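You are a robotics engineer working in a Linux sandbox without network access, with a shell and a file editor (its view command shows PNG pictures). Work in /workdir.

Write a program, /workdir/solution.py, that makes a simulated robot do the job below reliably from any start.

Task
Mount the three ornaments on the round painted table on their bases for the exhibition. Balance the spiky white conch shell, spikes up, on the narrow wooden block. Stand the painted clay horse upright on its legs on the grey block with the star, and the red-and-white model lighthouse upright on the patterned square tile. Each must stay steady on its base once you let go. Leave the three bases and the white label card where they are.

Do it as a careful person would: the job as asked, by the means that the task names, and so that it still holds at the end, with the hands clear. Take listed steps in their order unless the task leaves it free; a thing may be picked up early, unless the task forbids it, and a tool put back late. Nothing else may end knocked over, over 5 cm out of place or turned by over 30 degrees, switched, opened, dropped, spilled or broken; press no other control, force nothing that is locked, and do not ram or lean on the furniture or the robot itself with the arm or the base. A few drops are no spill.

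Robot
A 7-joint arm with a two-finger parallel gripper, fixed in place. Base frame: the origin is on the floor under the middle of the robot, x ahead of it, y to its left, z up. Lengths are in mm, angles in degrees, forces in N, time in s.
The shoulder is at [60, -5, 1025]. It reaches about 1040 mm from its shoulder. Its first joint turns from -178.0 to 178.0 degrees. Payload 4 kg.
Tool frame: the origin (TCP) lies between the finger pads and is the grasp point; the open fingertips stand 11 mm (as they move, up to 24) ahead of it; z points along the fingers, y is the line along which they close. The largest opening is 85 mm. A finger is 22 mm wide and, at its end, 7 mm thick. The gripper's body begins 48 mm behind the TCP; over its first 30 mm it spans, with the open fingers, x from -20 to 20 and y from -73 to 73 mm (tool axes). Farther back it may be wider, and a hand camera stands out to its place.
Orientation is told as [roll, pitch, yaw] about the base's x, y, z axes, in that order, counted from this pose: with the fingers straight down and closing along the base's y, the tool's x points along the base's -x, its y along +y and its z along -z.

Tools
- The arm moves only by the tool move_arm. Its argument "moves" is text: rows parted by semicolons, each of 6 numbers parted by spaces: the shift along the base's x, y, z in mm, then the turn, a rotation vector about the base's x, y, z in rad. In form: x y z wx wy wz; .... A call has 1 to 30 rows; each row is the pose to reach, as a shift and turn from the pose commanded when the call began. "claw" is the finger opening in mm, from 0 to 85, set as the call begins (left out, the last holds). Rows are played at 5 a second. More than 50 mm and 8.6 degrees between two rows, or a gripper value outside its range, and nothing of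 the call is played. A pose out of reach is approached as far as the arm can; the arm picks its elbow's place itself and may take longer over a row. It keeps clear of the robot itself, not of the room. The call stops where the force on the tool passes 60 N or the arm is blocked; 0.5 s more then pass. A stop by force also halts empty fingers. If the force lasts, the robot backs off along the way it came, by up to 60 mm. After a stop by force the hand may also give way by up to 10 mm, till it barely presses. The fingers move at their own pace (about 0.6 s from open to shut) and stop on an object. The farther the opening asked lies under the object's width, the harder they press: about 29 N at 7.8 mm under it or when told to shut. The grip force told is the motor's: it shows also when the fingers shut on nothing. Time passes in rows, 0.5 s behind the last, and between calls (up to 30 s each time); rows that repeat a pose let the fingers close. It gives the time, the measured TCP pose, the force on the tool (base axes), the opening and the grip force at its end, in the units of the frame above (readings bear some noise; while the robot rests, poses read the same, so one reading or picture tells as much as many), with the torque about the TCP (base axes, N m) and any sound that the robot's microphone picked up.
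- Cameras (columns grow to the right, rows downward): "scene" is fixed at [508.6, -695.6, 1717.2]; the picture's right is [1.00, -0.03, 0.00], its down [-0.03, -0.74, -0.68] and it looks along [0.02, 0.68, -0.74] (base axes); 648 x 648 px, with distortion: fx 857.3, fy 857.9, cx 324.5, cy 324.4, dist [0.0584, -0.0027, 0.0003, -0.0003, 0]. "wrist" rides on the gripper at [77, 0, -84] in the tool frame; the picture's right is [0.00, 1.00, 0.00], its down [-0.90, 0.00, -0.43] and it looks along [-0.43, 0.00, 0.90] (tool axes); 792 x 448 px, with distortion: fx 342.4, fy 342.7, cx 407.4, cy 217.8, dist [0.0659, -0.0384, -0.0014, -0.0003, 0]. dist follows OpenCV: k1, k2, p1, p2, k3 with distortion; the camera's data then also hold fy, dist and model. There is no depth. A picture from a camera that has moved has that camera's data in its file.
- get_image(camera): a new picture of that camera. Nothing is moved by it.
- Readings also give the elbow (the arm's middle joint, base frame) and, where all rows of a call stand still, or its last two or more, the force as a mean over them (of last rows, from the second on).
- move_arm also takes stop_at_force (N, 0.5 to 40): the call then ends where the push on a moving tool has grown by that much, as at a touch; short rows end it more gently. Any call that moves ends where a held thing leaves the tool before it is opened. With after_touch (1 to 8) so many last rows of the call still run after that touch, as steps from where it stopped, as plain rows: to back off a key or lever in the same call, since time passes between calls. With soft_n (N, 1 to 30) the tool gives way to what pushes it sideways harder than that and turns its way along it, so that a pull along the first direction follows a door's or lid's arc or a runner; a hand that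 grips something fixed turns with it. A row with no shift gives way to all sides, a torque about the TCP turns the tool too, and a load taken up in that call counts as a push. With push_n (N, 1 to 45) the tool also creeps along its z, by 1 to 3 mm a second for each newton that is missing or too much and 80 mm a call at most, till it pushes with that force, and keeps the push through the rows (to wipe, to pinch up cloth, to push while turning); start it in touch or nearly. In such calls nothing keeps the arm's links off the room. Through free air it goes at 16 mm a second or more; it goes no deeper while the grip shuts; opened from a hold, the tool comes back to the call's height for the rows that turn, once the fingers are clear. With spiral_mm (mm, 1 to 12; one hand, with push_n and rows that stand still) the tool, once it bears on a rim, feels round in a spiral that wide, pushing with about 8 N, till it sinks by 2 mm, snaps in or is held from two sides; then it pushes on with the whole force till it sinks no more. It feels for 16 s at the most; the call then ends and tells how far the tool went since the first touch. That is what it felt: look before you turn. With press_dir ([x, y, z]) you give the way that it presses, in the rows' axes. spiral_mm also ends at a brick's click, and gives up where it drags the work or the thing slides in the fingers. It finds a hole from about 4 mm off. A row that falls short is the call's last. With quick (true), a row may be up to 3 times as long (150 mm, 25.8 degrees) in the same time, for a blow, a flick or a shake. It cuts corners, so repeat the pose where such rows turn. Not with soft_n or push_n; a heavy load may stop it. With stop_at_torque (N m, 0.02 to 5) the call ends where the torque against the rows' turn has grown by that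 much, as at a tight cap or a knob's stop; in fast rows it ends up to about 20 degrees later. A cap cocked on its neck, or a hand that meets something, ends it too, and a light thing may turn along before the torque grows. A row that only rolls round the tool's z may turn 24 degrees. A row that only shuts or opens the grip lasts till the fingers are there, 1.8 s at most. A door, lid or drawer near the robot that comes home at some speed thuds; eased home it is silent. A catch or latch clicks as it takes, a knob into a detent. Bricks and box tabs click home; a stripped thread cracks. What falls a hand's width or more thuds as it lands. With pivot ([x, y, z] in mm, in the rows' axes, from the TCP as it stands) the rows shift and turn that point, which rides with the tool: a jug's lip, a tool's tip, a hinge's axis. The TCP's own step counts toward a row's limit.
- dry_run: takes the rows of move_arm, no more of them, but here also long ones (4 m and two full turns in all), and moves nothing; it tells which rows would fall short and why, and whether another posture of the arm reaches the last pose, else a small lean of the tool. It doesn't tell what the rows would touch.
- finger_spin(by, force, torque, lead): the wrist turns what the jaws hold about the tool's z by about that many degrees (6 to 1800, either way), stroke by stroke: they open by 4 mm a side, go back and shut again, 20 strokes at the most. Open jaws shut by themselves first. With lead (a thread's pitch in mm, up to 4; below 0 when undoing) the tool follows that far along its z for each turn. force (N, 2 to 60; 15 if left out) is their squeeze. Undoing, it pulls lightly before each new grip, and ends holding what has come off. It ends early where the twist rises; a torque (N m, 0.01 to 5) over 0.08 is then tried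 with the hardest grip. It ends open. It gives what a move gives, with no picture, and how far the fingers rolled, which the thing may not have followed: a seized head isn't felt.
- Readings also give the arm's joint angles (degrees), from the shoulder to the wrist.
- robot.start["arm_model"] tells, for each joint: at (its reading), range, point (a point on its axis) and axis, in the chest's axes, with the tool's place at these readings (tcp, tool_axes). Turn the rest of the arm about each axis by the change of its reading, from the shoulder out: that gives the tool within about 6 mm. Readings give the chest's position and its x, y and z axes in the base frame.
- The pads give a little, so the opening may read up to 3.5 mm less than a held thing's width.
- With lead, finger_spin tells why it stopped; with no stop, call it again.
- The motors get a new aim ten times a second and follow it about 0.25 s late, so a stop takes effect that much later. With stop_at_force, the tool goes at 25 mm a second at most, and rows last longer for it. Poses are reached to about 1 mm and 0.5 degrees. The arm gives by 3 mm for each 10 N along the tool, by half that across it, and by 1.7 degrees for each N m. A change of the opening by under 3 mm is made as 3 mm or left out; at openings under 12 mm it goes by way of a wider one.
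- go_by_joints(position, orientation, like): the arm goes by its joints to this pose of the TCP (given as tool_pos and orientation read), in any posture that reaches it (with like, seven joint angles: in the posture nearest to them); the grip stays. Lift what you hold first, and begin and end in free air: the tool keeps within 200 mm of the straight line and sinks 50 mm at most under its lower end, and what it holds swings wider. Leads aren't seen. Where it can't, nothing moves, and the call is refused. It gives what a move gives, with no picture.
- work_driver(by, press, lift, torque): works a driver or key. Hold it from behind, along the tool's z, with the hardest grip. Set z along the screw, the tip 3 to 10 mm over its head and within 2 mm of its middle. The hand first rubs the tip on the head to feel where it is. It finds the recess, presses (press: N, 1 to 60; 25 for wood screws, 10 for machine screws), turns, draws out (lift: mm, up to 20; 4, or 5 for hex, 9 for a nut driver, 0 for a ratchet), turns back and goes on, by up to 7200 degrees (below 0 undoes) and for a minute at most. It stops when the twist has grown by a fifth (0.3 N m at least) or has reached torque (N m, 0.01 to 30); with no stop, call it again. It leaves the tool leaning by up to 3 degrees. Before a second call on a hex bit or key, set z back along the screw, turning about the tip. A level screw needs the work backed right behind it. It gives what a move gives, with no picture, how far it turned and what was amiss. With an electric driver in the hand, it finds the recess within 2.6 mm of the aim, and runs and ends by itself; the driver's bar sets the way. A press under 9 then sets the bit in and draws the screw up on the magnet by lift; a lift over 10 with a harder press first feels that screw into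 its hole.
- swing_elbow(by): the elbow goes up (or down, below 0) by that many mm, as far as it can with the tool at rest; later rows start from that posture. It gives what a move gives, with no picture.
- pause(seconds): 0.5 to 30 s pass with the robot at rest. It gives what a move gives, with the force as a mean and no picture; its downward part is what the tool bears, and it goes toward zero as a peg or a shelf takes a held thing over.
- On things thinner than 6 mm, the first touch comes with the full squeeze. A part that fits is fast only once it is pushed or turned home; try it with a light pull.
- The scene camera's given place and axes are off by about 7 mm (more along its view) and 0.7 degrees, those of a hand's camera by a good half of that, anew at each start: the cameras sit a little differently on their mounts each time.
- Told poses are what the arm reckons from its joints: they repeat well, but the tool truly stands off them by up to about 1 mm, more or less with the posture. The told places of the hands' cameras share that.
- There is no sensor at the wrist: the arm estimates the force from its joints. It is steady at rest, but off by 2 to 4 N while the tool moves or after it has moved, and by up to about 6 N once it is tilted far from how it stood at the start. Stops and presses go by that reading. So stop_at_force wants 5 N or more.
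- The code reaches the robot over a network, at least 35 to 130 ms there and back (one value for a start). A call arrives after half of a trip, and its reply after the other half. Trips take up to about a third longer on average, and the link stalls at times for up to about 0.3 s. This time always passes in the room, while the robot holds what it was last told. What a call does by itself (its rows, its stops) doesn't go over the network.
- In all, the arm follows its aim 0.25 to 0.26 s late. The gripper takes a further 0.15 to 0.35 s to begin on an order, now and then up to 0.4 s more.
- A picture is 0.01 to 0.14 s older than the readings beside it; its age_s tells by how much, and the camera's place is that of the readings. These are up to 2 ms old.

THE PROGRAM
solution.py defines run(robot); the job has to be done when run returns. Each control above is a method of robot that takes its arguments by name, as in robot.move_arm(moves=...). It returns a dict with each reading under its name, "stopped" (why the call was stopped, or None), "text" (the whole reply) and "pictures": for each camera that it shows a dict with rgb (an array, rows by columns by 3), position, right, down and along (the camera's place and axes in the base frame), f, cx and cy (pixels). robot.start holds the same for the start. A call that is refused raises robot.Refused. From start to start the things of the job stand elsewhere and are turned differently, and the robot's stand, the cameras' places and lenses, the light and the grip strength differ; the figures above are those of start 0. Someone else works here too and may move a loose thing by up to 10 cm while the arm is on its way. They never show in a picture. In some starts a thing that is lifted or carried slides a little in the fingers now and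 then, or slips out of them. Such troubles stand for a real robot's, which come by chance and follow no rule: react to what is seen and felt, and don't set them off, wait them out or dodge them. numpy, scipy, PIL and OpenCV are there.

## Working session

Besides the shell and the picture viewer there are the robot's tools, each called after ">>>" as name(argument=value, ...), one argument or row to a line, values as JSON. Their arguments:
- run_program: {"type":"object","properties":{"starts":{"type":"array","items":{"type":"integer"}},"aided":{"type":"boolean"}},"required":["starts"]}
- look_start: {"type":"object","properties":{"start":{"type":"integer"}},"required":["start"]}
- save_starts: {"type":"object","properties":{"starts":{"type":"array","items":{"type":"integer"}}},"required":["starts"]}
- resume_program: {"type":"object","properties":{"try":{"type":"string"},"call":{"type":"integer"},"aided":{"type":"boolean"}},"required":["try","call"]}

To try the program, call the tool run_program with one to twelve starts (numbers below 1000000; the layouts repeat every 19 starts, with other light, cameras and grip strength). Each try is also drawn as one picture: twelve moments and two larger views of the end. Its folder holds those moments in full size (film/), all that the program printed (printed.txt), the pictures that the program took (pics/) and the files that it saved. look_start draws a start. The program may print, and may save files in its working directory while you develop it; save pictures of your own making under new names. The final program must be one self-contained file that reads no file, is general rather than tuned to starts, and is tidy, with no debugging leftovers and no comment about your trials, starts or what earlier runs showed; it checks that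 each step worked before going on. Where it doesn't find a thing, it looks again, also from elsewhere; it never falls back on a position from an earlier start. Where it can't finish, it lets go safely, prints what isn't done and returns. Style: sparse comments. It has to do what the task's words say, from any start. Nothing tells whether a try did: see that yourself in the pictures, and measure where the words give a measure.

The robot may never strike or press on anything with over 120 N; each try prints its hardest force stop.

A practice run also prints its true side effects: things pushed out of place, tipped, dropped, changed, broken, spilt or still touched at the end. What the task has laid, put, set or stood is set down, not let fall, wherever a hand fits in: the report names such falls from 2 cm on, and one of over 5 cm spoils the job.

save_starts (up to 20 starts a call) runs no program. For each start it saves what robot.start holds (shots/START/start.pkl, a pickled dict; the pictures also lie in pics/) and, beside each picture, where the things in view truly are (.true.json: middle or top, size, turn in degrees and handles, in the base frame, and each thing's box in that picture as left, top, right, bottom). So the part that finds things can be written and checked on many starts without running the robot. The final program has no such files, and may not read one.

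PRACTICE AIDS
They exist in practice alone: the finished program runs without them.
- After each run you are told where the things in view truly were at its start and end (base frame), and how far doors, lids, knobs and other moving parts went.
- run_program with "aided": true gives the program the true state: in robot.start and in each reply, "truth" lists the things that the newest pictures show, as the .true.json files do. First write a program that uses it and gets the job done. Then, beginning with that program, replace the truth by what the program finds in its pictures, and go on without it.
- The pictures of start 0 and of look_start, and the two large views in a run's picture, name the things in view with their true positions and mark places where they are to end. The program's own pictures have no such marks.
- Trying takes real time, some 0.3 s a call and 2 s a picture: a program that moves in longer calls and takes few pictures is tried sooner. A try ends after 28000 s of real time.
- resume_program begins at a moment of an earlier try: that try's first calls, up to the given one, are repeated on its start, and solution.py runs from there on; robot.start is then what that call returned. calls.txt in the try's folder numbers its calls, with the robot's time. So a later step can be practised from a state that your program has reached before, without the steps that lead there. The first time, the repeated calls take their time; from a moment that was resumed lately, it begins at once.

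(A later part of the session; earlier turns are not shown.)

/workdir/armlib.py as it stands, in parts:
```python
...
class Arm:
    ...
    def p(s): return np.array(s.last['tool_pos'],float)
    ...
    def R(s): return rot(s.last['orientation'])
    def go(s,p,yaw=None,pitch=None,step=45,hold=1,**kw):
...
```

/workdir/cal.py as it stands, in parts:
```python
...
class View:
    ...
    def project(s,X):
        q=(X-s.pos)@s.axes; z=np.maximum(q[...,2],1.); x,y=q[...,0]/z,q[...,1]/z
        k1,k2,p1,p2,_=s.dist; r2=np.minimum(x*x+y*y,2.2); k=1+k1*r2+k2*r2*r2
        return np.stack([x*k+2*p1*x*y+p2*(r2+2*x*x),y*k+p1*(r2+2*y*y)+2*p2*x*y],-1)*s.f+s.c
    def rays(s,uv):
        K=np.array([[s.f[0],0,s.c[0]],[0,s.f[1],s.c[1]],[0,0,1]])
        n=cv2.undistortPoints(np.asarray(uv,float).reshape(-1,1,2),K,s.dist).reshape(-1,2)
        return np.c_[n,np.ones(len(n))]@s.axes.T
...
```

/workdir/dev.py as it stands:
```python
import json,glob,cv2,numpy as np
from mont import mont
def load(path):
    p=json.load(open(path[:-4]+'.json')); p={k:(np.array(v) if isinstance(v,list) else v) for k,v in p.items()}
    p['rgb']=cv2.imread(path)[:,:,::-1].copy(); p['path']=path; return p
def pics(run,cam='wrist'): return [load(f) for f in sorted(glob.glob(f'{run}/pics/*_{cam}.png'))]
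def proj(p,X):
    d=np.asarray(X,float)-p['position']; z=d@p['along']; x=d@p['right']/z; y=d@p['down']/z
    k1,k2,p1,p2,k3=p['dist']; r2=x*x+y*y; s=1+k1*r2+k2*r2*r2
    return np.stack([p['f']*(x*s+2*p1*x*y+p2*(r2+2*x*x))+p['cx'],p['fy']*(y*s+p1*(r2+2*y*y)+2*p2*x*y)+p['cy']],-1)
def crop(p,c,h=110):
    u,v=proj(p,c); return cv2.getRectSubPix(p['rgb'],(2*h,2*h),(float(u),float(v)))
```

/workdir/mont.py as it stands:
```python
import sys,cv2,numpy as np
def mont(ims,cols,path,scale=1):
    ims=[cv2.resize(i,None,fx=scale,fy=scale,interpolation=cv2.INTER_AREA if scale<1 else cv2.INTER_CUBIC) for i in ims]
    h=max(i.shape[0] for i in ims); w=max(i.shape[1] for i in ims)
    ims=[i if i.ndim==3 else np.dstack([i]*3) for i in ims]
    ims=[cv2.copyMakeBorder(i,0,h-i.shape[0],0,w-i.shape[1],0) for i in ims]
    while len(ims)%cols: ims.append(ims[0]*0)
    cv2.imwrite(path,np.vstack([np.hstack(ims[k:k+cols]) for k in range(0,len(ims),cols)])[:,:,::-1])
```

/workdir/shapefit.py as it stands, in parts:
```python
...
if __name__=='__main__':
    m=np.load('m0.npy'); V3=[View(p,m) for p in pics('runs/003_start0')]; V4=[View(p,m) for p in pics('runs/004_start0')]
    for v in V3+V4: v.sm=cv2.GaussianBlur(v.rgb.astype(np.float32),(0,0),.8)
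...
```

```bash
cd /workdir; grep -h '>>\|reach' $(ls -d runs/* | tail -1)/printed.txt | cut -c1-170
```

```text
>> ---- 0 0 [485.0, -10.0, 757.0] 180.0 0 [705.0, 809.0] w 85.1 0.1 [480.4, -10.5, 900.1] [0.3, -0.2, 179.9] 
>> tcp [ 0.  57.5] tip [ 0.  42.5]
>> down [485.0, -10.0, 757.0] 180.0 0 [705.0, 809.0] w 85.1 0.0 [485.1, -9.7, 762.8] [-0.1, 0.1, -180.0] 
>> shut [484.0, -10.0, 757.0] 180.0 0 [705.0, 809.0] w 76.2 22.8 [484.8, -10.1, 762.3] [0.1, -0.4, -180.0] 
>> lift [485.0, -10.0, 773.0] 180.0 1 [720.0, 825.0] w 76.2 23.0 [485.2, -10.1, 777.8] [0.2, 0.2, 180.0] 
>> shake [485.0, -9.0, 773.0] 180.0 0 [720.0, 825.0] w 76.2 22.5 [485.9, -9.1, 778.1] [0.0, -0.3, -180.0] 
>> set [485.0, -11.0, 757.0] 180.0 0 [705.0, 809.0] w 76.2 23.1 [485.6, -10.5, 762.5] [-0.4, 0.4, -180.0] stopped in row 5: the force on the tool changed by
>> ---- 0 5 [516.0, 47.0, 757.0] 180.0 0 [705.0, 809.0] w 85.1 0.0 [484.5, -10.2, 900.3] [0.0, 0.2, -180.0] 
>> tcp [ 5.  57.5] tip [ 5.  42.5]
>> down [516.0, 47.0, 757.0] 180.0 0 [705.0, 809.0] w 85.1 0.1 [511.2, 47.0, 762.8] [0.1, -0.1, -179.9] 
>> shut [516.0, 47.0, 757.0] 180.0 0 [705.0, 809.0] w 76.2 22.5 [511.3, 47.4, 763.4] [-0.2, 0.4, 179.7] 
>> lift [515.0, 47.0, 770.0] 180.0 1 [717.0, 823.0] w 76.2 22.6 [510.5, 46.8, 776.1] [-0.2, -0.1, -179.8] 
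>> shake [516.0, 46.0, 771.0] -180.0 0 [719.0, 824.0] w 76.2 22.9 [511.1, 46.7, 777.8] [-0.2, 0.3, -179.8] 
>> set [516.0, 47.0, 757.0] 180.0 0 [705.0, 809.0] w 76.2 23.0 [511.6, 47.5, 763.6] [0.1, -0.3, 179.8] stopped in row 5: the force on the tool changed by
>> ---- 25 0 [516.0, 47.0, 757.0] 180.0 0 [705.0, 809.0] w 84.8 0.1 [510.6, 47.1, 900.4] [-0.4, 0.0, 179.7] 
>> tcp [10.6 55.7] tip [ 4.3 42.1]
>> down [516.0, 47.0, 757.0] 180.0 0 [705.0, 809.0] w 84.8 0.0 [505.4, 46.3, 760.7] [0.1, 25.0, -179.8] 
>> shut [517.0, 48.0, 757.0] 179.0 1 [705.0, 810.0] w 73.9 22.4 [505.9, 47.5, 762.4] [-0.2, 25.2, 180.0] 
>> lift [522.0, 49.0, 758.0] -179.0 3 [704.0, 812.0] w 60.5 22.2 [504.7, 47.5, 776.4] [0.1, 25.0, 179.9] 
>> shake [528.0, 47.0, 757.0] -178.0 1 [705.0, 810.0] w 55.7 20.0 [508.2, 46.0, 780.1] [0.2, 25.6, 180.0] 
>> set [529.0, 48.0, 758.0] -178.0 2 [704.0, 811.0] w 53.8 15.7 [508.2, 46.4, 782.7] [-0.2, 25.9, -179.9] stopped in row 2: the force on the tool changed by
>> ---- 25 8 [529.0, 46.0, 757.0] -178.0 0 [705.0, 809.0] w 85.1 0.0 [474.0, 46.8, 900.8] [-0.2, 25.2, 179.6] 
>> tcp [17.9 52.4] tip [11.5 38.8]
>> down [529.0, 46.0, 757.0] -178.0 0 [705.0, 809.0] w 85.1 0.0 [511.2, 45.4, 757.7] [-0.1, 25.1, -178.1] 
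>> shut [529.0, 46.0, 757.0] -178.0 0 [705.0, 809.0] w 74.9 22.5 [511.0, 45.1, 757.0] [0.1, 24.8, -177.6] 
>> lift [529.0, 46.0, 773.0] -179.0 0 [720.0, 826.0] w 74.9 22.7 [511.0, 45.9, 772.8] [0.2, 25.2, -178.1] 
>> shake [535.0, 45.0, 758.0] -175.0 2 [705.0, 811.0] w 57.6 21.6 [515.1, 42.9, 778.0] [0.0, 25.7, -178.0] 
>> set [535.0, 46.0, 758.0] -176.0 3 [704.0, 813.0] w 55.7 17.9 [514.4, 42.7, 780.1] [-0.4, 25.9, -178.1] stopped in row 2: the force on the tool changed by
>> ---- 40 0 [536.0, 42.0, 757.0] -177.0 0 [705.0, 809.0] w 85.1 0.1 [479.8, 44.3, 900.3] [-0.2, 25.4, -178.0] 
>> tcp [17.3 53.6] tip [ 7.6 42.1]
115.4 [470.6  38.6 816. ] -177.0 40 -> [471.9, 38.9, 877.8] [0.3, 39.7, -177.0] F [2.0, -0.3, -1.9] [0.14, -0.12, 0.2] w 85.1 0.0 J [-43.3, 55.6, -85.5, 145.1, -65.1, -69
>> down [536.0, 42.0, 757.0] -177.0 0 [705.0, 809.0] w 85.1 0.1 [518.9, 40.9, 758.4] [0.1, 40.2, -177.1] 
>> shut [536.0, 42.0, 757.0] -177.0 0 [705.0, 809.0] w 72.3 22.9 [518.6, 41.4, 759.9] [0.0, 40.0, -176.7] 
>> lift [536.0, 42.0, 770.0] -177.0 0 [718.0, 822.0] w 72.3 22.5 [518.6, 41.4, 772.7] [-0.1, 39.8, -177.2] 
>> shake [537.0, 41.0, 769.0] -176.0 2 [715.0, 822.0] w 70.7 22.5 [518.6, 40.9, 773.4] [0.0, 39.9, -176.9] 
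>> set [538.0, 41.0, 758.0] -176.0 2 [705.0, 811.0] w 70.7 23.0 [519.1, 41.2, 763.0] [0.0, 39.9, -176.9] stopped in row 4: the force on the tool changed by
137.6 [470.6  38.6 816. ] -177.0 40 -> [492.0, 39.9, 792.6] [-0.2, 40.3, -177.3] F [3.1, -0.1, -2.7] [-0.07, 0.0, 0.12] w 85.1 0.1 J [-38.9, 88.0, -85.3, 145.2, -48.1, -9
>> ---- 40 10 [538.0, 42.0, 757.0] -176.0 0 [705.0, 809.0] w 85.1 0.1 [470.8, 38.2, 900.3] [0.4, 39.7, -176.9] 
>> tcp [24.9 47.1] tip [15.3 35.7]
141.7 [465.   36.9 809.6] -176.0 40 -> [467.3, 37.0, 889.7] [-0.3, 39.6, -176.1] F [3.8, -1.6, -1.4] [0.13, 0.22, 0.24] w 85.1 0.1 J [-47.2, 50.6, -85.7, 145.0, -66.2, -6
>> down [538.0, 42.0, 757.0] -176.0 0 [705.0, 809.0] w 85.1 0.1 [513.5, 40.4, 752.0] [-0.1, 40.4, -176.2] 
>> shut [538.0, 42.0, 757.0] -176.0 0 [705.0, 809.0] w 71.7 22.4 [512.8, 40.5, 752.8] [-0.2, 40.0, -176.2] 
>> lift [538.0, 41.0, 771.0] -176.0 0 [719.0, 823.0] w 71.7 22.5 [513.3, 39.8, 766.5] [0.0, 39.9, -176.1] 
>> shake [541.0, 41.0, 757.0] -178.0 0 [705.0, 809.0] w 64.0 22.5 [513.5, 40.4, 768.0] [0.1, 39.8, -176.1] 
>> set [541.0, 42.0, 757.0] -178.0 0 [705.0, 809.0] w 63.7 22.3 [513.5, 40.8, 768.1] [0.1, 39.9, -176.2] stopped in row 2: the force on the tool changed by
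163.0 [465.   36.9 809.6] -176.0 40 -> [491.3, 39.6, 788.6] [0.0, 39.9, -176.1] F [2.3, -2.5, -2.3] [0.4, -0.01, 0.05] w 85.1 0.1 J [-39.6, 89.2, -85.6, 145.1, -47.8, -95
163.8 [465.   36.9 900. ] -176.0 40 -> [488.4, 39.7, 807.5] [0.0, 39.4, -176.1] F [4.4, -1.4, -2.3] [0.23, 0.22, 0.19] w 85.1 0.0 J [-39.7, 82.1, -85.7, 145.1, -52.5, -90
>> ---- 55 0 [540.0, 44.0, 757.0] -178.0 0 [705.0, 809.0] w 85.1 0.0 [488.4, 39.7, 807.5] [0.0, 39.4, -176.1] 
>> tcp [23.2 49.2] tip [10.9 40.6]
164.8 [455.4  41.  900. ] -178.0 55 -> [489.8, 39.5, 809.8] [-0.1, 39.4, -176.2] F [4.1, -0.9, -2.6] [0.19, 0.16, 0.09] w 85.1 0.1 J [-40.1, 81.8, -86.1, 144.8, -53.0, -8
165.7 [455.4  41.  797.2] -178.0 55 -> [489.7, 40.0, 809.7] [0.1, 39.8, -176.0] F [5.0, -1.9, -2.4] [0.27, 0.21, 0.27] w 85.1 0.0 J [-39.7, 81.9, -85.7, 145.2, -52.2, -90
166.5 [516.8  43.2 754.2] -178.0 55 -> [492.5, 40.7, 807.3] [0.2, 40.3, -176.0] F [4.3, -1.6, -1.1] [0.22, 0.25, 0.25] w 85.1 0.2 J [-39.5, 83.1, -85.5, 145.0, -50.9, -91
167.3 [516.8  43.2 754.2] -178.0 55 -> [494.3, 40.5, 805.1] [0.3, 40.7, -175.9] F [5.1, -1.8, -3.4] [0.4, 0.02, 0.23] w 85.1 0.1 J [-39.3, 84.5, -85.6, 145.1, -49.8, -92.
>> down [540.0, 44.0, 757.0] -178.0 0 [705.0, 809.0] w 85.1 0.1 [494.3, 40.5, 805.1] [0.3, 40.7, -175.9] 
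168.8 [516.8  43.2 754.2] -178.0 55 -> [496.3, 40.7, 804.4] [0.0, 41.1, -176.3] F [3.3, -1.6, -0.7] [0.21, 0.09, 0.31] w 21.8 22.8 J [-39.3, 85.4, -85.7, 145.0, -49.0, -9
>> shut [541.0, 45.0, 757.0] -179.0 0 [705.0, 809.0] w 21.8 22.8 [496.3, 40.7, 804.4] [0.0, 41.1, -176.3] 
170.0 [516.8  43.2 769.2] -178.0 55 -> [500.2, 40.9, 805.9] [0.3, 42.5, -176.4] F [-2.4, -1.3, 11.7] [0.1, -0.2, 0.14] w 18.9 22.9 J [-38.7, 87.5, -86.5, 145.3, -47.2, -9
>> lift [547.0, 45.0, 757.0] -180.0 0 [705.0, 809.0] w 18.9 22.9 [500.2, 40.9, 805.9] [0.3, 42.5, -176.4] 
171.0 [516.8   3.2 769.2] -178.0 55 -> [500.5, 40.7, 805.9] [0.3, 43.0, -176.2] F [-3.8, 0.2, 14.4] [0.1, -0.17, 0.26] w 18.2 23.2 J [-38.9, 88.3, -86.7, 145.6, -46.3, -9
171.9 [516.8  43.2 769.2] -178.0 55 -> [502.7, 40.3, 805.8] [0.1, 43.7, -176.5] F [-5.1, -0.7, 17.9] [0.02, -0.2, 0.12] w 18.2 23.0 J [-38.9, 89.7, -86.9, 145.7, -44.9, -
178.5 [516.8  43.2 769.2] -178.0 55 -> [505.3, 40.5, 805.8] [0.1, 44.7, -176.7] F [-2.3, -1.2, 21.6] [0.37, -0.14, -0.02] w 17.9 22.9 J [-38.6, 91.4, -87.3, 145.9, -43.3,
>> shake [554.0, 45.0, 757.0] -180.0 0 [705.0, 809.0] w 17.9 22.9 [505.3, 40.5, 805.8] [0.1, 44.7, -176.7] 
179.6 [516.8  43.2 750.2] -178.0 55 -> [506.0, 39.9, 808.4] [-0.2, 44.9, -176.9] F [2.7, -1.1, 4.1] [0.22, -0.04, 0.04] w 12.8 22.6 J [-39.0, 91.1, -87.8, 146.0, -43.6, -
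>> set [557.0, 45.0, 757.0] 180.0 0 [705.0, 809.0] w 12.8 22.6 [506.0, 39.9, 808.4] [-0.2, 44.9, -176.9] stopped in row 2: the force on the tool changed by
182.2 [506.   39.9 808.4] -178.0 55 -> [506.2, 39.4, 810.0] [-0.2, 45.0, -177.0] F [3.6, -0.7, -2.0] [0.14, 0.09, 0.22] w 84.8 0.1 J [-39.0, 90.7, -87.7, 146.1, -43.7, -9
183.1 [455.4  41.  797.2] -178.0 55 -> [506.2, 39.4, 810.0] [-0.3, 45.0, -177.0] F [3.4, -0.6, -2.0] [0.15, 0.06, 0.21] w 84.8 0.0 J [-39.0, 90.7, -87.7, 146.1, -43.7, -9
183.9 [455.4  41.  900. ] -178.0 55 -> [506.2, 39.4, 810.0] [-0.3, 45.0, -177.0] F [3.8, -0.5, -1.9] [0.13, 0.13, 0.19] w 84.8 0.1 J [-39.0, 90.7, -87.7, 146.1, -43.7, -9
>> ---- 55 10 [560.0, 45.0, 757.0] -179.0 0 [705.0, 809.0] w 84.8 0.1 [506.2, 39.4, 810.0] [-0.3, 45.0, -177.0] 
>> tcp [28.9 41. ] tip [16.6 32.4]
184.9 [469.7  43.4 900. ] -179.0 55 -> [506.2, 39.4, 810.0] [-0.3, 45.0, -177.0] F [3.6, -0.5, -2.0] [0.15, 0.1, 0.18] w 84.8 0.2 J [-39.0, 90.7, -87.7, 146.1, -43.7, -99
185.7 [469.7  43.4 789.1] -179.0 55 -> [506.2, 39.4, 810.0] [-0.3, 45.0, -177.0] F [3.5, -0.6, -1.9] [0.14, 0.1, 0.2] w 84.8 0.1 J [-39.0, 90.7, -87.7, 146.1, -43.7, -99.
186.6 [531.1  44.5 746. ] -179.0 55 -> [506.2, 39.4, 810.0] [-0.3, 45.0, -177.0] F [3.5, -0.5, -1.9] [0.14, 0.09, 0.2] w 84.8 0.0 J [-39.0, 90.7, -87.7, 146.1, -43.7, -99
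187.4 [531.1  44.5 746. ] -179.0 55 -> [506.2, 39.4, 810.0] [-0.3, 45.0, -177.0] F [3.5, -0.4, -2.2] [0.13, 0.08, 0.18] w 84.8 0.0 J [-39.0, 90.7, -87.7, 146.1, -43.7, -9
>> down [560.0, 45.0, 757.0] -179.0 0 [705.0, 809.0] w 84.8 0.0 [506.2, 39.4, 810.0] [-0.3, 45.0, -177.0] 
189.1 [531.1  44.5 746. ] -179.0 55 -> [505.9, 39.2, 812.2] [-0.3, 45.2, -177.0] F [1.9, -0.7, 1.1] [0.08, -0.06, -0.04] w 3.8 19.4 J [-39.0, 90.5, -88.0, 146.3, -43.9, -
>> shut [562.0, 45.0, 757.0] -179.0 0 [705.0, 809.0] w 3.8 19.4 [505.9, 39.2, 812.2] [-0.3, 45.2, -177.0] 
190.1 [531.1  44.5 761. ] -179.0 55 -> [505.9, 39.1, 812.1] [-0.3, 45.2, -177.1] F [2.0, -1.0, 1.4] [0.1, -0.03, -0.01] w 3.8 19.9 J [-39.0, 90.5, -88.0, 146.3, -43.8, -9
>> lift [562.0, 45.0, 757.0] -179.0 0 [705.0, 809.0] w 3.8 19.9 [505.9, 39.1, 812.1] [-0.3, 45.2, -177.1] 
191.0 [531.1   4.5 761. ] -179.0 55 -> [505.9, 39.1, 812.1] [-0.3, 45.2, -177.1] F [2.1, -0.8, 1.2] [0.07, -0.03, -0.04] w 3.8 19.3 J [-39.0, 90.5, -88.0, 146.3, -43.8, -
191.9 [531.1  44.5 761. ] -179.0 55 -> [505.9, 39.1, 812.2] [-0.3, 45.1, -177.1] F [2.1, -0.9, 1.3] [0.09, -0.03, -0.02] w 3.8 18.9 J [-39.0, 90.5, -88.0, 146.2, -43.9, -
198.3 [531.1  44.5 761. ] -179.0 55 -> [506.0, 39.1, 812.2] [-0.3, 45.1, -177.1] F [2.1, -0.9, 1.3] [0.11, -0.03, -0.02] w 3.8 19.5 J [-39.0, 90.5, -88.0, 146.2, -43.9, -
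>> shake [562.0, 46.0, 757.0] -179.0 0 [705.0, 809.0] w 3.8 19.5 [506.0, 39.1, 812.2] [-0.3, 45.1, -177.1] 
199.3 [531.1  44.5 742. ] -179.0 55 -> [506.0, 39.1, 812.2] [-0.3, 45.1, -177.1] F [2.2, -0.9, 1.5] [0.1, 0.01, -0.03] w 3.8 19.1 J [-39.0, 90.5, -88.0, 146.2, -43.9, -99
>> set [562.0, 46.0, 757.0] -179.0 0 [705.0, 809.0] w 3.8 19.1 [506.0, 39.1, 812.2] [-0.3, 45.1, -177.1] 
201.3 [506.   39.1 812.2] -179.0 55 -> [505.7, 39.3, 812.2] [-0.4, 44.9, -177.1] F [4.2, 0.1, -2.3] [-0.02, 0.03, -0.2] w 85.1 0.1 J [-39.1, 90.2, -88.1, 146.1, -44.3, -9
202.1 [469.7  43.4 789.1] -179.0 55 -> [505.7, 39.3, 812.2] [-0.3, 44.9, -177.1] F [4.1, 0.0, -2.3] [-0.01, 0.0, -0.18] w 85.1 0.1 J [-39.1, 90.2, -88.1, 146.1, -44.3, -9
203.0 [469.7  43.4 900. ] -179.0 55 -> [505.7, 39.3, 812.2] [-0.3, 44.9, -177.1] F [4.1, 0.1, -2.2] [-0.02, 0.03, -0.19] w 85.1 0.1 J [-39.1, 90.2, -88.1, 146.1, -44.3, -
>> ---- -20 0 [563.0, 46.0, 757.0] -179.0 0 [705.0, 809.0] w 85.1 0.1 [505.7, 39.3, 812.2] [-0.3, 44.9, -177.1] 
>> tcp [-8.7 56.8] tip [-3.5 42.7]
>> down [563.0, 46.0, 757.0] -179.0 0 [705.0, 809.0] w 85.1 0.0 [571.5, 45.7, 761.9] [0.0, -19.7, -179.1] 
>> shut [563.0, 47.0, 757.0] -179.0 1 [705.0, 810.0] w 74.2 22.5 [572.3, 46.6, 763.2] [-0.4, -20.1, -178.8] 
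>> lift [559.0, 47.0, 757.0] -179.0 1 [705.0, 810.0] w 61.1 22.8 [571.9, 45.7, 777.3] [-0.1, -20.0, -178.9] stopped in row 4: the held thing left the tool; th
>> ---- -20 8 [559.0, 46.0, 757.0] -179.0 0 [705.0, 809.0] w 85.1 0.0 [597.1, 46.7, 900.4] [0.4, -19.9, -179.1] 
>> tcp [-16.2  54.1] tip [-11.1  40. ]
>> down [559.0, 46.0, 757.0] -179.0 0 [705.0, 809.0] w 85.1 0.0 [575.6, 46.8, 759.3] [-0.2, -19.7, -178.9] 
>> shut [559.0, 47.0, 758.0] -178.0 1 [705.0, 811.0] w 73.6 22.5 [576.1, 46.2, 761.7] [-0.1, -19.9, -179.0] 
>> lift [555.0, 46.0, 757.0] -177.0 1 [705.0, 810.0] w 61.4 22.7 [574.7, 45.4, 773.9] [-0.1, -20.0, -179.0] 
>> shake [554.0, 46.0, 757.0] -177.0 1 [705.0, 810.0] w 58.2 21.9 [576.0, 45.0, 776.8] [0.1, -19.8, -179.1] 
>> set [554.0, 46.0, 757.0] -177.0 1 [705.0, 810.0] w 57.0 18.3 [576.1, 44.8, 778.5] [-0.2, -19.8, -178.9] stopped in row 2: the force on the tool changed by
>> end [554.0, 45.0, 757.0] -177.0 0 [705.0, 809.0] w 85.1 0.0 [600.3, 47.5, 900.3] [0.1, -20.0, -179.1] 
```

```bash
cd /workdir
cat armlib.py > solution.py; cat >> solution.py <<'EOF'
def run(robot):
    a=Arm(robot)
    def tr(tag):
        r=robot.get_image(camera='wrist')
        t=[t for t in r['truth'] if t['name']=='conch shell'][0]
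        print('>>',tag,t['centre'],t['yaw'],t['tilt'],t['foot_top_z'],'w',a.last['width'],a.last['grasp_force'],a.last['tool_pos'],a.last['orientation'][1],a.last['contact_force'][2],(a.last['stopped'] or '')[:25]); return t
    a.go(np.r_[a.p[:2],900]); a.go([585,-60,900],-180,0)
    for th,s in ((10,0),(20,0),(30,0),(-25,0),(0,8),(0,-8)):
        t=tr('---- %d %d'%(th,s)); c=np.array(t['centre'][:2]); y=t['yaw']%360-360
        e=np.array([np.cos(np.radians(y)),np.sin(np.radians(y)),0])
        g=np.r_[c,762]+e*s
        a.go(np.r_[g[:2],840],y,0,claw=85); a.go(g+[0,0,5],y,0,step=20); a.go(g-[0,0,6],y,0,step=2,hold=0,stop_at_force=5); tr('down')
        a.go(a.p,y,0,hold=5,claw=0); tr('shut')
        a.go(g+[0,0,25],y,0,step=5,hold=2); tr('lift')
        g=np.array([600,-60,762.]); a.go(g+[0,0,25],y,th); tr('lean')
        a.go(g+[0,0,-10],y,th,step=5,stop_at_force=5); tr('set')
        a.go(a.p,y,th,hold=3,claw=85); tr('open'); robot.pause(seconds=1); tr('open')
        a.go(a.p-a.R[:,2]*80,y,th,step=20); tr('away'); a.go(np.r_[a.p[:2],880],y,0)
    tr('end')
EOF
```

```text
(no output)
```

>>> run_program(
  starts=[2],
  aided=true,
)

```text
start 2: the program ran to its end; ended at 118 s after 124 calls; force stops 0; side effects: none; picture: runs/007_start2/film.png
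truly, at the start (base frame, mm): clay horse middle [529.0, 183.0, 760.0], turned 74.0 degrees; lino block middle [754.0, 60.0, 713.0], turned -173.0 degrees; small model lighthouse middle [547.0, 64.0, 772.0], turned -24.0 degrees; painted tile middle [725.0, 197.0, 709.0], turned -77.0 degrees; conch shell middle [585.0, -60.0, 757.0], turned 180.0 degrees; wooden plaque middle [770.0, -60.0, 717.0], turned -90.0 degrees; exhibit label middle [840.0, 120.0, 724.0], turned -110.0 degrees
truly, at the end (base frame, mm): clay horse middle [529.0, 183.0, 760.0], turned 74.0 degrees; lino block middle [754.0, 60.0, 713.0], turned -173.0 degrees; small model lighthouse middle [547.0, 64.0, 772.0], turned -24.0 degrees; painted tile middle [725.0, 197.0, 709.0], turned -77.0 degrees; conch shell middle [591.0, -59.0, 757.0], turned 172.0 degrees; wooden plaque middle [770.0, -60.0, 717.0], turned -90.0 degrees; exhibit label middle [840.0, 120.0, 724.0], turned -110.0 degrees; painted round table middle [685.0, 60.0, 352.0], turned 180.0 degrees
as the tool got []
>> down [608.0, -62.0, 757.0] 172.0 0 [705.0, 809.0] w 85.2 0.2 [616.5, -63.6, 761.7] 0.1 -0.1 stopped in row 6: the for
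106.6 [616.5 -63.6 761.7] -188.0 0 -> [616.6, -63.3, 762.3] [-0.3, -0.2, 171.7] F [-0.8, 0.7, 1.9] [-0.13, -0.12, 0.0] w 76.0 41.1 J [-5.4, 51.7, 2.5, 81.1, -3.0, 47.5, 0.6] [388.9, -35.8, 1285.0] None []
>> shut [608.0, -62.0, 757.0] 172.0 0 [705.0, 809.0] w 76.0 41.1 [616.6, -63.3, 762.3] -0.2 1.9 
108.6 [615.9 -63.1 787. ] -188.0 0 -> [615.6, -63.0, 786.3] [0.1, 0.2, 172.1] F [0.5, 1.1, -2.1] [-0.29, -0.03, -0.22] w 76.0 41.2 J [-5.1, 49.2, 2.6, 81.2, -2.6, 49.5, 0.6] [377.0, -33.9, 1300.0] None []
>> lift [607.0, -62.0, 781.0] 172.0 1 [728.0, 834.0] w 76.0 41.2 [615.6, -63.0, 786.3] 0.2 -2.1 
109.7 [600. -60. 787.] -188.0 0 -> [600.3, -60.6, 787.1] [-0.3, -0.2, 172.1] F [0.7, 0.5, -2.9] [-0.12, 0.14, -0.08] w 76.0 40.4 J [-5.3, 47.8, 2.4, 84.4, -2.7, 48.2, 0.9] [369.8, -34.1, 1307.0] None []
>> lean [592.0, -59.0, 782.0] 172.0 0 [730.0, 834.0] w 76.0 40.4 [600.3, -60.6, 787.1] -0.2 -2.9 
111.8 [600. -60. 752.] -188.0 0 -> [600.0, -60.2, 762.4] [0.4, -0.2, 172.2] F [0.3, 0.7, 0.0] [-0.13, -0.03, 0.02] w 76.0 40.4 J [-4.7, 50.0, 2.8, 85.2, -2.4, 45.0, 0.3] [380.9, -32.1, 1295.0] stopped in row 8: the force on the tool changed by as much as was asked; the commanded pose now lies on the row's line, as far along as the tool got []
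>> set [591.0, -59.0, 757.0] 172.0 1 [705.0, 810.0] w 76.0 40.4 [600.0, -60.2, 762.4] -0.2 0.0 stopped in row 8: the for
113.3 [600.  -60.2 762.4] -188.0 0 -> [599.8, -59.8, 762.3] [0.0, 0.1, 171.6] F [1.0, 0.0, 0.2] [-0.06, -0.01, 0.08] w 85.2 0.0 J [-5.0, 49.8, 2.6, 85.7, -2.8, 44.4, 0.3] [379.8, -33.0, 1296.1] None []
>> open [591.0, -59.0, 757.0] 172.0 0 [705.0, 809.0] w 85.2 0.0 [599.8, -59.8, 762.3] 0.1 0.2 
>> open [591.0, -59.0, 757.0] 172.0 0 [705.0, 809.0] w 85.2 0.0 [599.8, -59.8, 762.3] 0.1 0.2 
116.8 [599.7 -59.8 842.3] -188.0 0 -> [599.8, -60.0, 842.1] [0.0, 0.3, 172.1] F [-0.1, 0.0, -0.8] [-0.05, -0.09, 0.1] w 85.2 0.0 J [-4.9, 42.7, 2.7, 82.7, -2.3, 54.4, 0.4] [344.1, -29.8, 1333.9] None []
>> away [591.0, -59.0, 757.0] 172.0 0 [705.0, 809.0] w 85.2 0.0 [599.8, -60.0, 842.1] 0.3 -0.8 
117.8 [599.8 -60.  880. ] -188.0 0 -> [600.1, -59.6, 880.8] [-0.3, -0.1, 172.2] F [0.3, 1.0, -0.1] [-0.21, 0.0, 0.1] w 85.2 0.0 J [-5.1, 40.0, 2.6, 79.8, -2.3, 60.3, 0.5] [329.1, -30.0, 1347.0] None []
>> end [591.0, -59.0, 757.0] 172.0 0 [705.0, 809.0] w 85.2 0.0 [600.1, -59.6, 880.8] -0.1 -0.1
```

```bash
cd /workdir; grep -h '^>>' $(ls -d runs/* | tail -1)/printed.txt | sed 's/\.0\([], ]\)/\1/g' | cut -c4-130
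```

```text
---- 10 0 [585, -60, 757] 180 0 [705, 809] w 85.2 0.2 [585.3, -60.2, 899.7] -0.2 -0.1 
down [585, -60, 757] 180 0 [705, 809] w 85.2 0 [585.4, -60.1, 761.7] -0.3 -0.3 stopped in row 6: the for
shut [585, -60, 757] 180 0 [705, 809] w 76 41.5 [584.9, -60.4, 761.9] 0.2 1.7 
lift [585, -60, 782] 179 1 [729, 835] w 76 40.2 [585, -60.1, 786.9] 0 -2.6 
lean [600, -60, 783] 180 10 [719, 846] w 76 41.2 [599.8, -59.7, 787.3] 9.9 -1.4 
set [601, -60, 761] 180 6 [701, 822] w 76 40.5 [600.1, -59.9, 766.2] 9.9 -2.3 stopped in row 7: the for
open [607, -60, 757] 180 0 [705, 809] w 85.2 0.1 [600.1, -59.7, 766.1] 10.3 -0.1 
open [607, -60, 757] 180 0 [705, 809] w 85.2 0.1 [600.1, -59.7, 766.1] 10.3 -0.1 
away [607, -60, 757] 180 0 [705, 809] w 85.2 0 [585.6, -59.3, 844.6] 9.8 -0.2 
---- 20 0 [607, -60, 757] 180 0 [705, 809] w 85.2 0.1 [585.8, -59.9, 879.8] 0.2 0.3 
down [607, -59, 757] 180 0 [705, 809] w 85.2 0 [607.7, -59.8, 761.5] 0 0.8 stopped in row 6: the for
shut [607, -59, 757] 180 0 [705, 809] w 76 41 [607.8, -59.7, 761.8] 0 0.9 
lift [606, -60, 780] 176 0 [728, 832] w 75.7 40 [606.8, -59.8, 786.6] 0 -1.8 
lean [601, -60, 780] 176 20 [705, 855] w 75.7 39.9 [599.7, -60.2, 787] 19.9 -1.2 
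set [601, -60, 765] 176 16 [693, 836] w 75.7 40.7 [600, -60.2, 771] 19.8 -1.3 stopped in row 6: the for
open [617, -59, 757] 177 0 [705, 809] w 85.2 0 [600.1, -60.1, 771.1] 20.2 -0.3 
open [617, -59, 757] 177 0 [705, 809] w 85.2 0 [600.1, -60.1, 771.1] 20.2 -0.3 
away [617, -59, 757] 177 0 [705, 809] w 85.2 0.1 [572.5, -59.8, 846.4] 19.9 -0.2 
---- 30 0 [617, -59, 757] 177 0 [705, 809] w 85.2 0 [572, -60.1, 879.5] 0.2 -0.4 
down [617, -59, 757] 177 0 [705, 809] w 85.2 0.1 [617.3, -59, 761.8] -0.2 0.7 stopped in row 6: the for
shut [616, -59, 757] 177 0 [705, 809] w 76 40.9 [617.3, -59.1, 762.1] 0.2 0.1 
lift [616, -59, 782] 177 0 [730, 834] w 76 40.8 [616.5, -58.9, 786.6] 0.2 -1.3 
lean [601, -60, 782] 177 30 [700, 864] w 76 40.3 [599.9, -60.6, 786.7] 29.8 -1.6 
set [601, -59, 765] 177 27 [685, 845] w 76 41.2 [599.7, -59.4, 769.2] 29.8 0.7 stopped in row 6: the for
open [629, -61, 757] 177 0 [705, 809] w 85.2 0 [600.5, -60, 769] 29.8 1.1 
open [629, -61, 757] 177 0 [705, 809] w 85.2 0 [600.5, -60, 769] 29.8 1.1 
away [629, -61, 757] 177 0 [705, 809] w 85.2 0.1 [560.5, -58.2, 838.9] 30.3 0.7 
---- -25 0 [629, -61, 757] 177 0 [705, 809] w 85.2 0.1 [560.6, -58.1, 879.8] 0.2 -0.5 
down [629, -61, 757] 177 0 [705, 809] w 85.2 0.1 [629.5, -61.2, 761.6] 0.1 0.2 stopped in row 6: the for
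shut [629, -62, 757] 177 0 [705, 809] w 76 40.7 [628.9, -61.5, 761.9] 0.1 0.9 
lift [629, -61, 782] 176 0 [730, 834] w 76 40.8 [628.9, -60.5, 786.8] 0 -0.9 
lean [598, -61, 782] 176 25 [703, 861] w 76 40.6 [600.1, -60.6, 786.7] -25.2 -1.5 
set [598, -60, 765] 176 25 [687, 843] w 76 41 [599.7, -60.4, 769.3] -24.8 -0.6 stopped in row 6: the for
open [572, -58, 757] 172 0 [705, 809] w 85.2 0 [599.7, -60.4, 769.2] -25.1 -0.9 
open [572, -58, 757] 172 0 [705, 809] w 85.2 0 [599.7, -60.4, 769.2] -25.1 -0.9 
away [572, -58, 757] 172 0 [705, 809] w 85.2 0 [633, -61.6, 841.3] -25.2 -0.6 
---- 0 8 [572, -58, 757] 172 0 [705, 809] w 85.2 0.1 [634, -61.8, 880] 0 -0.4 
down [572, -58, 757] 172 0 [705, 809] w 85.2 0.1 [564.8, -57, 761.5] 0.2 0.7 stopped in row 6: the for
shut [572, -58, 757] 172 0 [705, 809] w 76 40.7 [564.7, -57, 761.8] -0.1 3 
lift [572, -58, 782] 172 0 [730, 834] w 76 40.8 [563.8, -56.6, 786.8] -0.1 -2.9 
lean [608, -61, 782] 172 0 [730, 834] w 76 41.4 [600.1, -59.5, 787.2] -0.1 -1.3 
set [608, -61, 757] 172 0 [705, 809] w 76 40.4 [599.9, -60.2, 762] 0.1 0.1 stopped in row 8: the for
open [608, -62, 757] 172 0 [705, 809] w 85.2 0 [600, -60.2, 762] 0.1 -0.2 
open [608, -62, 757] 172 0 [705, 809] w 85.2 0 [600, -60.2, 762] 0.1 -0.2 
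away [608, -62, 757] 172 0 [705, 809] w 85.2 0 [599.6, -59.9, 842.2] -0.2 -0.8 
---- 0 -8 [608, -62, 757] 172 0 [705, 809] w 85.2 0.2 [599.7, -60.3, 880.1] 0.1 -0.3 
down [608, -62, 757] 172 0 [705, 809] w 85.2 0.2 [616.5, -63.6, 761.7] 0.1 -0.1 stopped in row 6: the for
shut [608, -62, 757] 172 0 [705, 809] w 76 41.1 [616.6, -63.3, 762.3] -0.2 1.9 
lift [607, -62, 781] 172 1 [728, 834] w 76 41.2 [615.6, -63, 786.3] 0.2 -2.1 
lean [592, -59, 782] 172 0 [730, 834] w 76 40.4 [600.3, -60.6, 787.1] -0.2 -2.9 
set [591, -59, 757] 172 1 [705, 810] w 76 40.4 [600, -60.2, 762.4] -0.2 0 stopped in row 8: the for
open [591, -59, 757] 172 0 [705, 809] w 85.2 0 [599.8, -59.8, 762.3] 0.1 0.2 
open [591, -59, 757] 172 0 [705, 809] w 85.2 0 [599.8, -59.8, 762.3] 0.1 0.2 
away [591, -59, 757] 172 0 [705, 809] w 85.2 0 [599.8, -60, 842.1] 0.3 -0.8 
end [591, -59, 757] 172 0 [705, 809] w 85.2 0 [600.1, -59.6, 880.8] -0.1 -0.1 
```

```bash
cd /workdir
python3 - <<'EOF'
from dev import *; from cal import *
import pickle
np.set_printoptions(suppress=True,precision=0)
S={i:View(pickle.load(open(f'shots/{i}/start.pkl','rb'))['pictures']['scene']) for i in range(19)}
C={13:(635,-40),7:(685,160),10:(585,160),0:(685,60),3:(585,110),5:(635,60),11:(635,160),14:(585,60),2:(685,60)}
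def tri(obs):
    A=np.zeros((3,3));b=np.zeros(3);L=[]
    for i,uv in obs:
        d=S[i].rays([uv])[0]; d/=np.linalg.norm(d); M=np.eye(3)-np.outer(d,d); p=S[i].pos-np.r_[C[i],0]; A+=M;b+=M@p;L.append((M,p))
    X=np.linalg.solve(A,b); print(X,np.array([np.linalg.norm(M@(X-p)) for M,p in L]))
tri([(13,(236,48)),(10,(71,78)),(3,(137,58)),(5,(50,133)),(11,(470,572))])
tri([(13,(533,48)),(7,(398,103)),(10,(389,43)),(0,(510,76)),(14,(154,570))])
m=np.load('m0.npy'); V=[View(p,m) for p in pics('runs/003_start0')]
t=np.linspace(0,6.28,90); 
for v in V[1:4]:
    r=np.arange(225,275,3.); X=np.stack(np.broadcast_arrays(685+r[:,None]*np.cos(t),60+r[:,None]*np.sin(t),705.),-1); uv=v.project(X).astype(np.float32)
    im=cv2.remap(v.rgb[...,2],uv[...,0],uv[...,1],1); ok=im[0]>180; print(np.median(im[:,ok],1))
print(r)
# hand seen from scene
ims=[]
for i in (0,2,14,16):
    s=pickle.load(open(f'shots/{i}/start.pkl','rb')); v=S[i]; p=np.array(s['tool_pos'])
    xs=np.arange(-130*2,130*2)/2; zs=260-np.arange(0,290*2)/2
    X=p+xs[None,:,None]*np.array([-1,0,0])+zs[:,None,None]*np.array([0,0,1.]); uv=v.project(X).astype(np.float32); im=cv2.remap(v.rgb,uv[...,0],uv[...,1],2)
    im=(255*(im/255.)**.6).astype(np.uint8)
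    for x in range(-120,130,40): cv2.line(im,(int((x+130)*2),0),(int((x+130)*2),999),(0,200,0)); cv2.putText(im,str(x),(int((x+130)*2),12),0,.4,(255,0,0))
    for z in range(0,260,40): cv2.line(im,(0,(260-z)*2),(999,(260-z)*2),(0,200,0)); cv2.putText(im,str(z),(0,(260-z)*2),0,.4,(255,0,0))
    ims.append(im)
mont([ims[0],ims[2],ims[3]],3,'v/a.png',.9)
EOF
```

```text
[-258.  356. 1045.] [9. 8. 2. 4. 3.]
[ 125.  364. 1037.] [11. 14. 10. 12.  2.]
[244. 244. 243. 243. 244. 242. 241. 241. 238. 194. 125. 108. 109. 110.
 108. 109. 112.]
[244. 245. 245. 245. 244. 245. 245. 245. 239. 201. 133. 122. 121. 124.
 125. 127. 126.]
[254. 254. 253. 252. 253. 253. 253. 253. 240. 200. 123. 126. 122. 122.
 125. 124. 126.]
[225. 228. 231. 234. 237. 240. 243. 246. 249. 252. 255. 258. 261. 264.
 267. 270. 273.]
```

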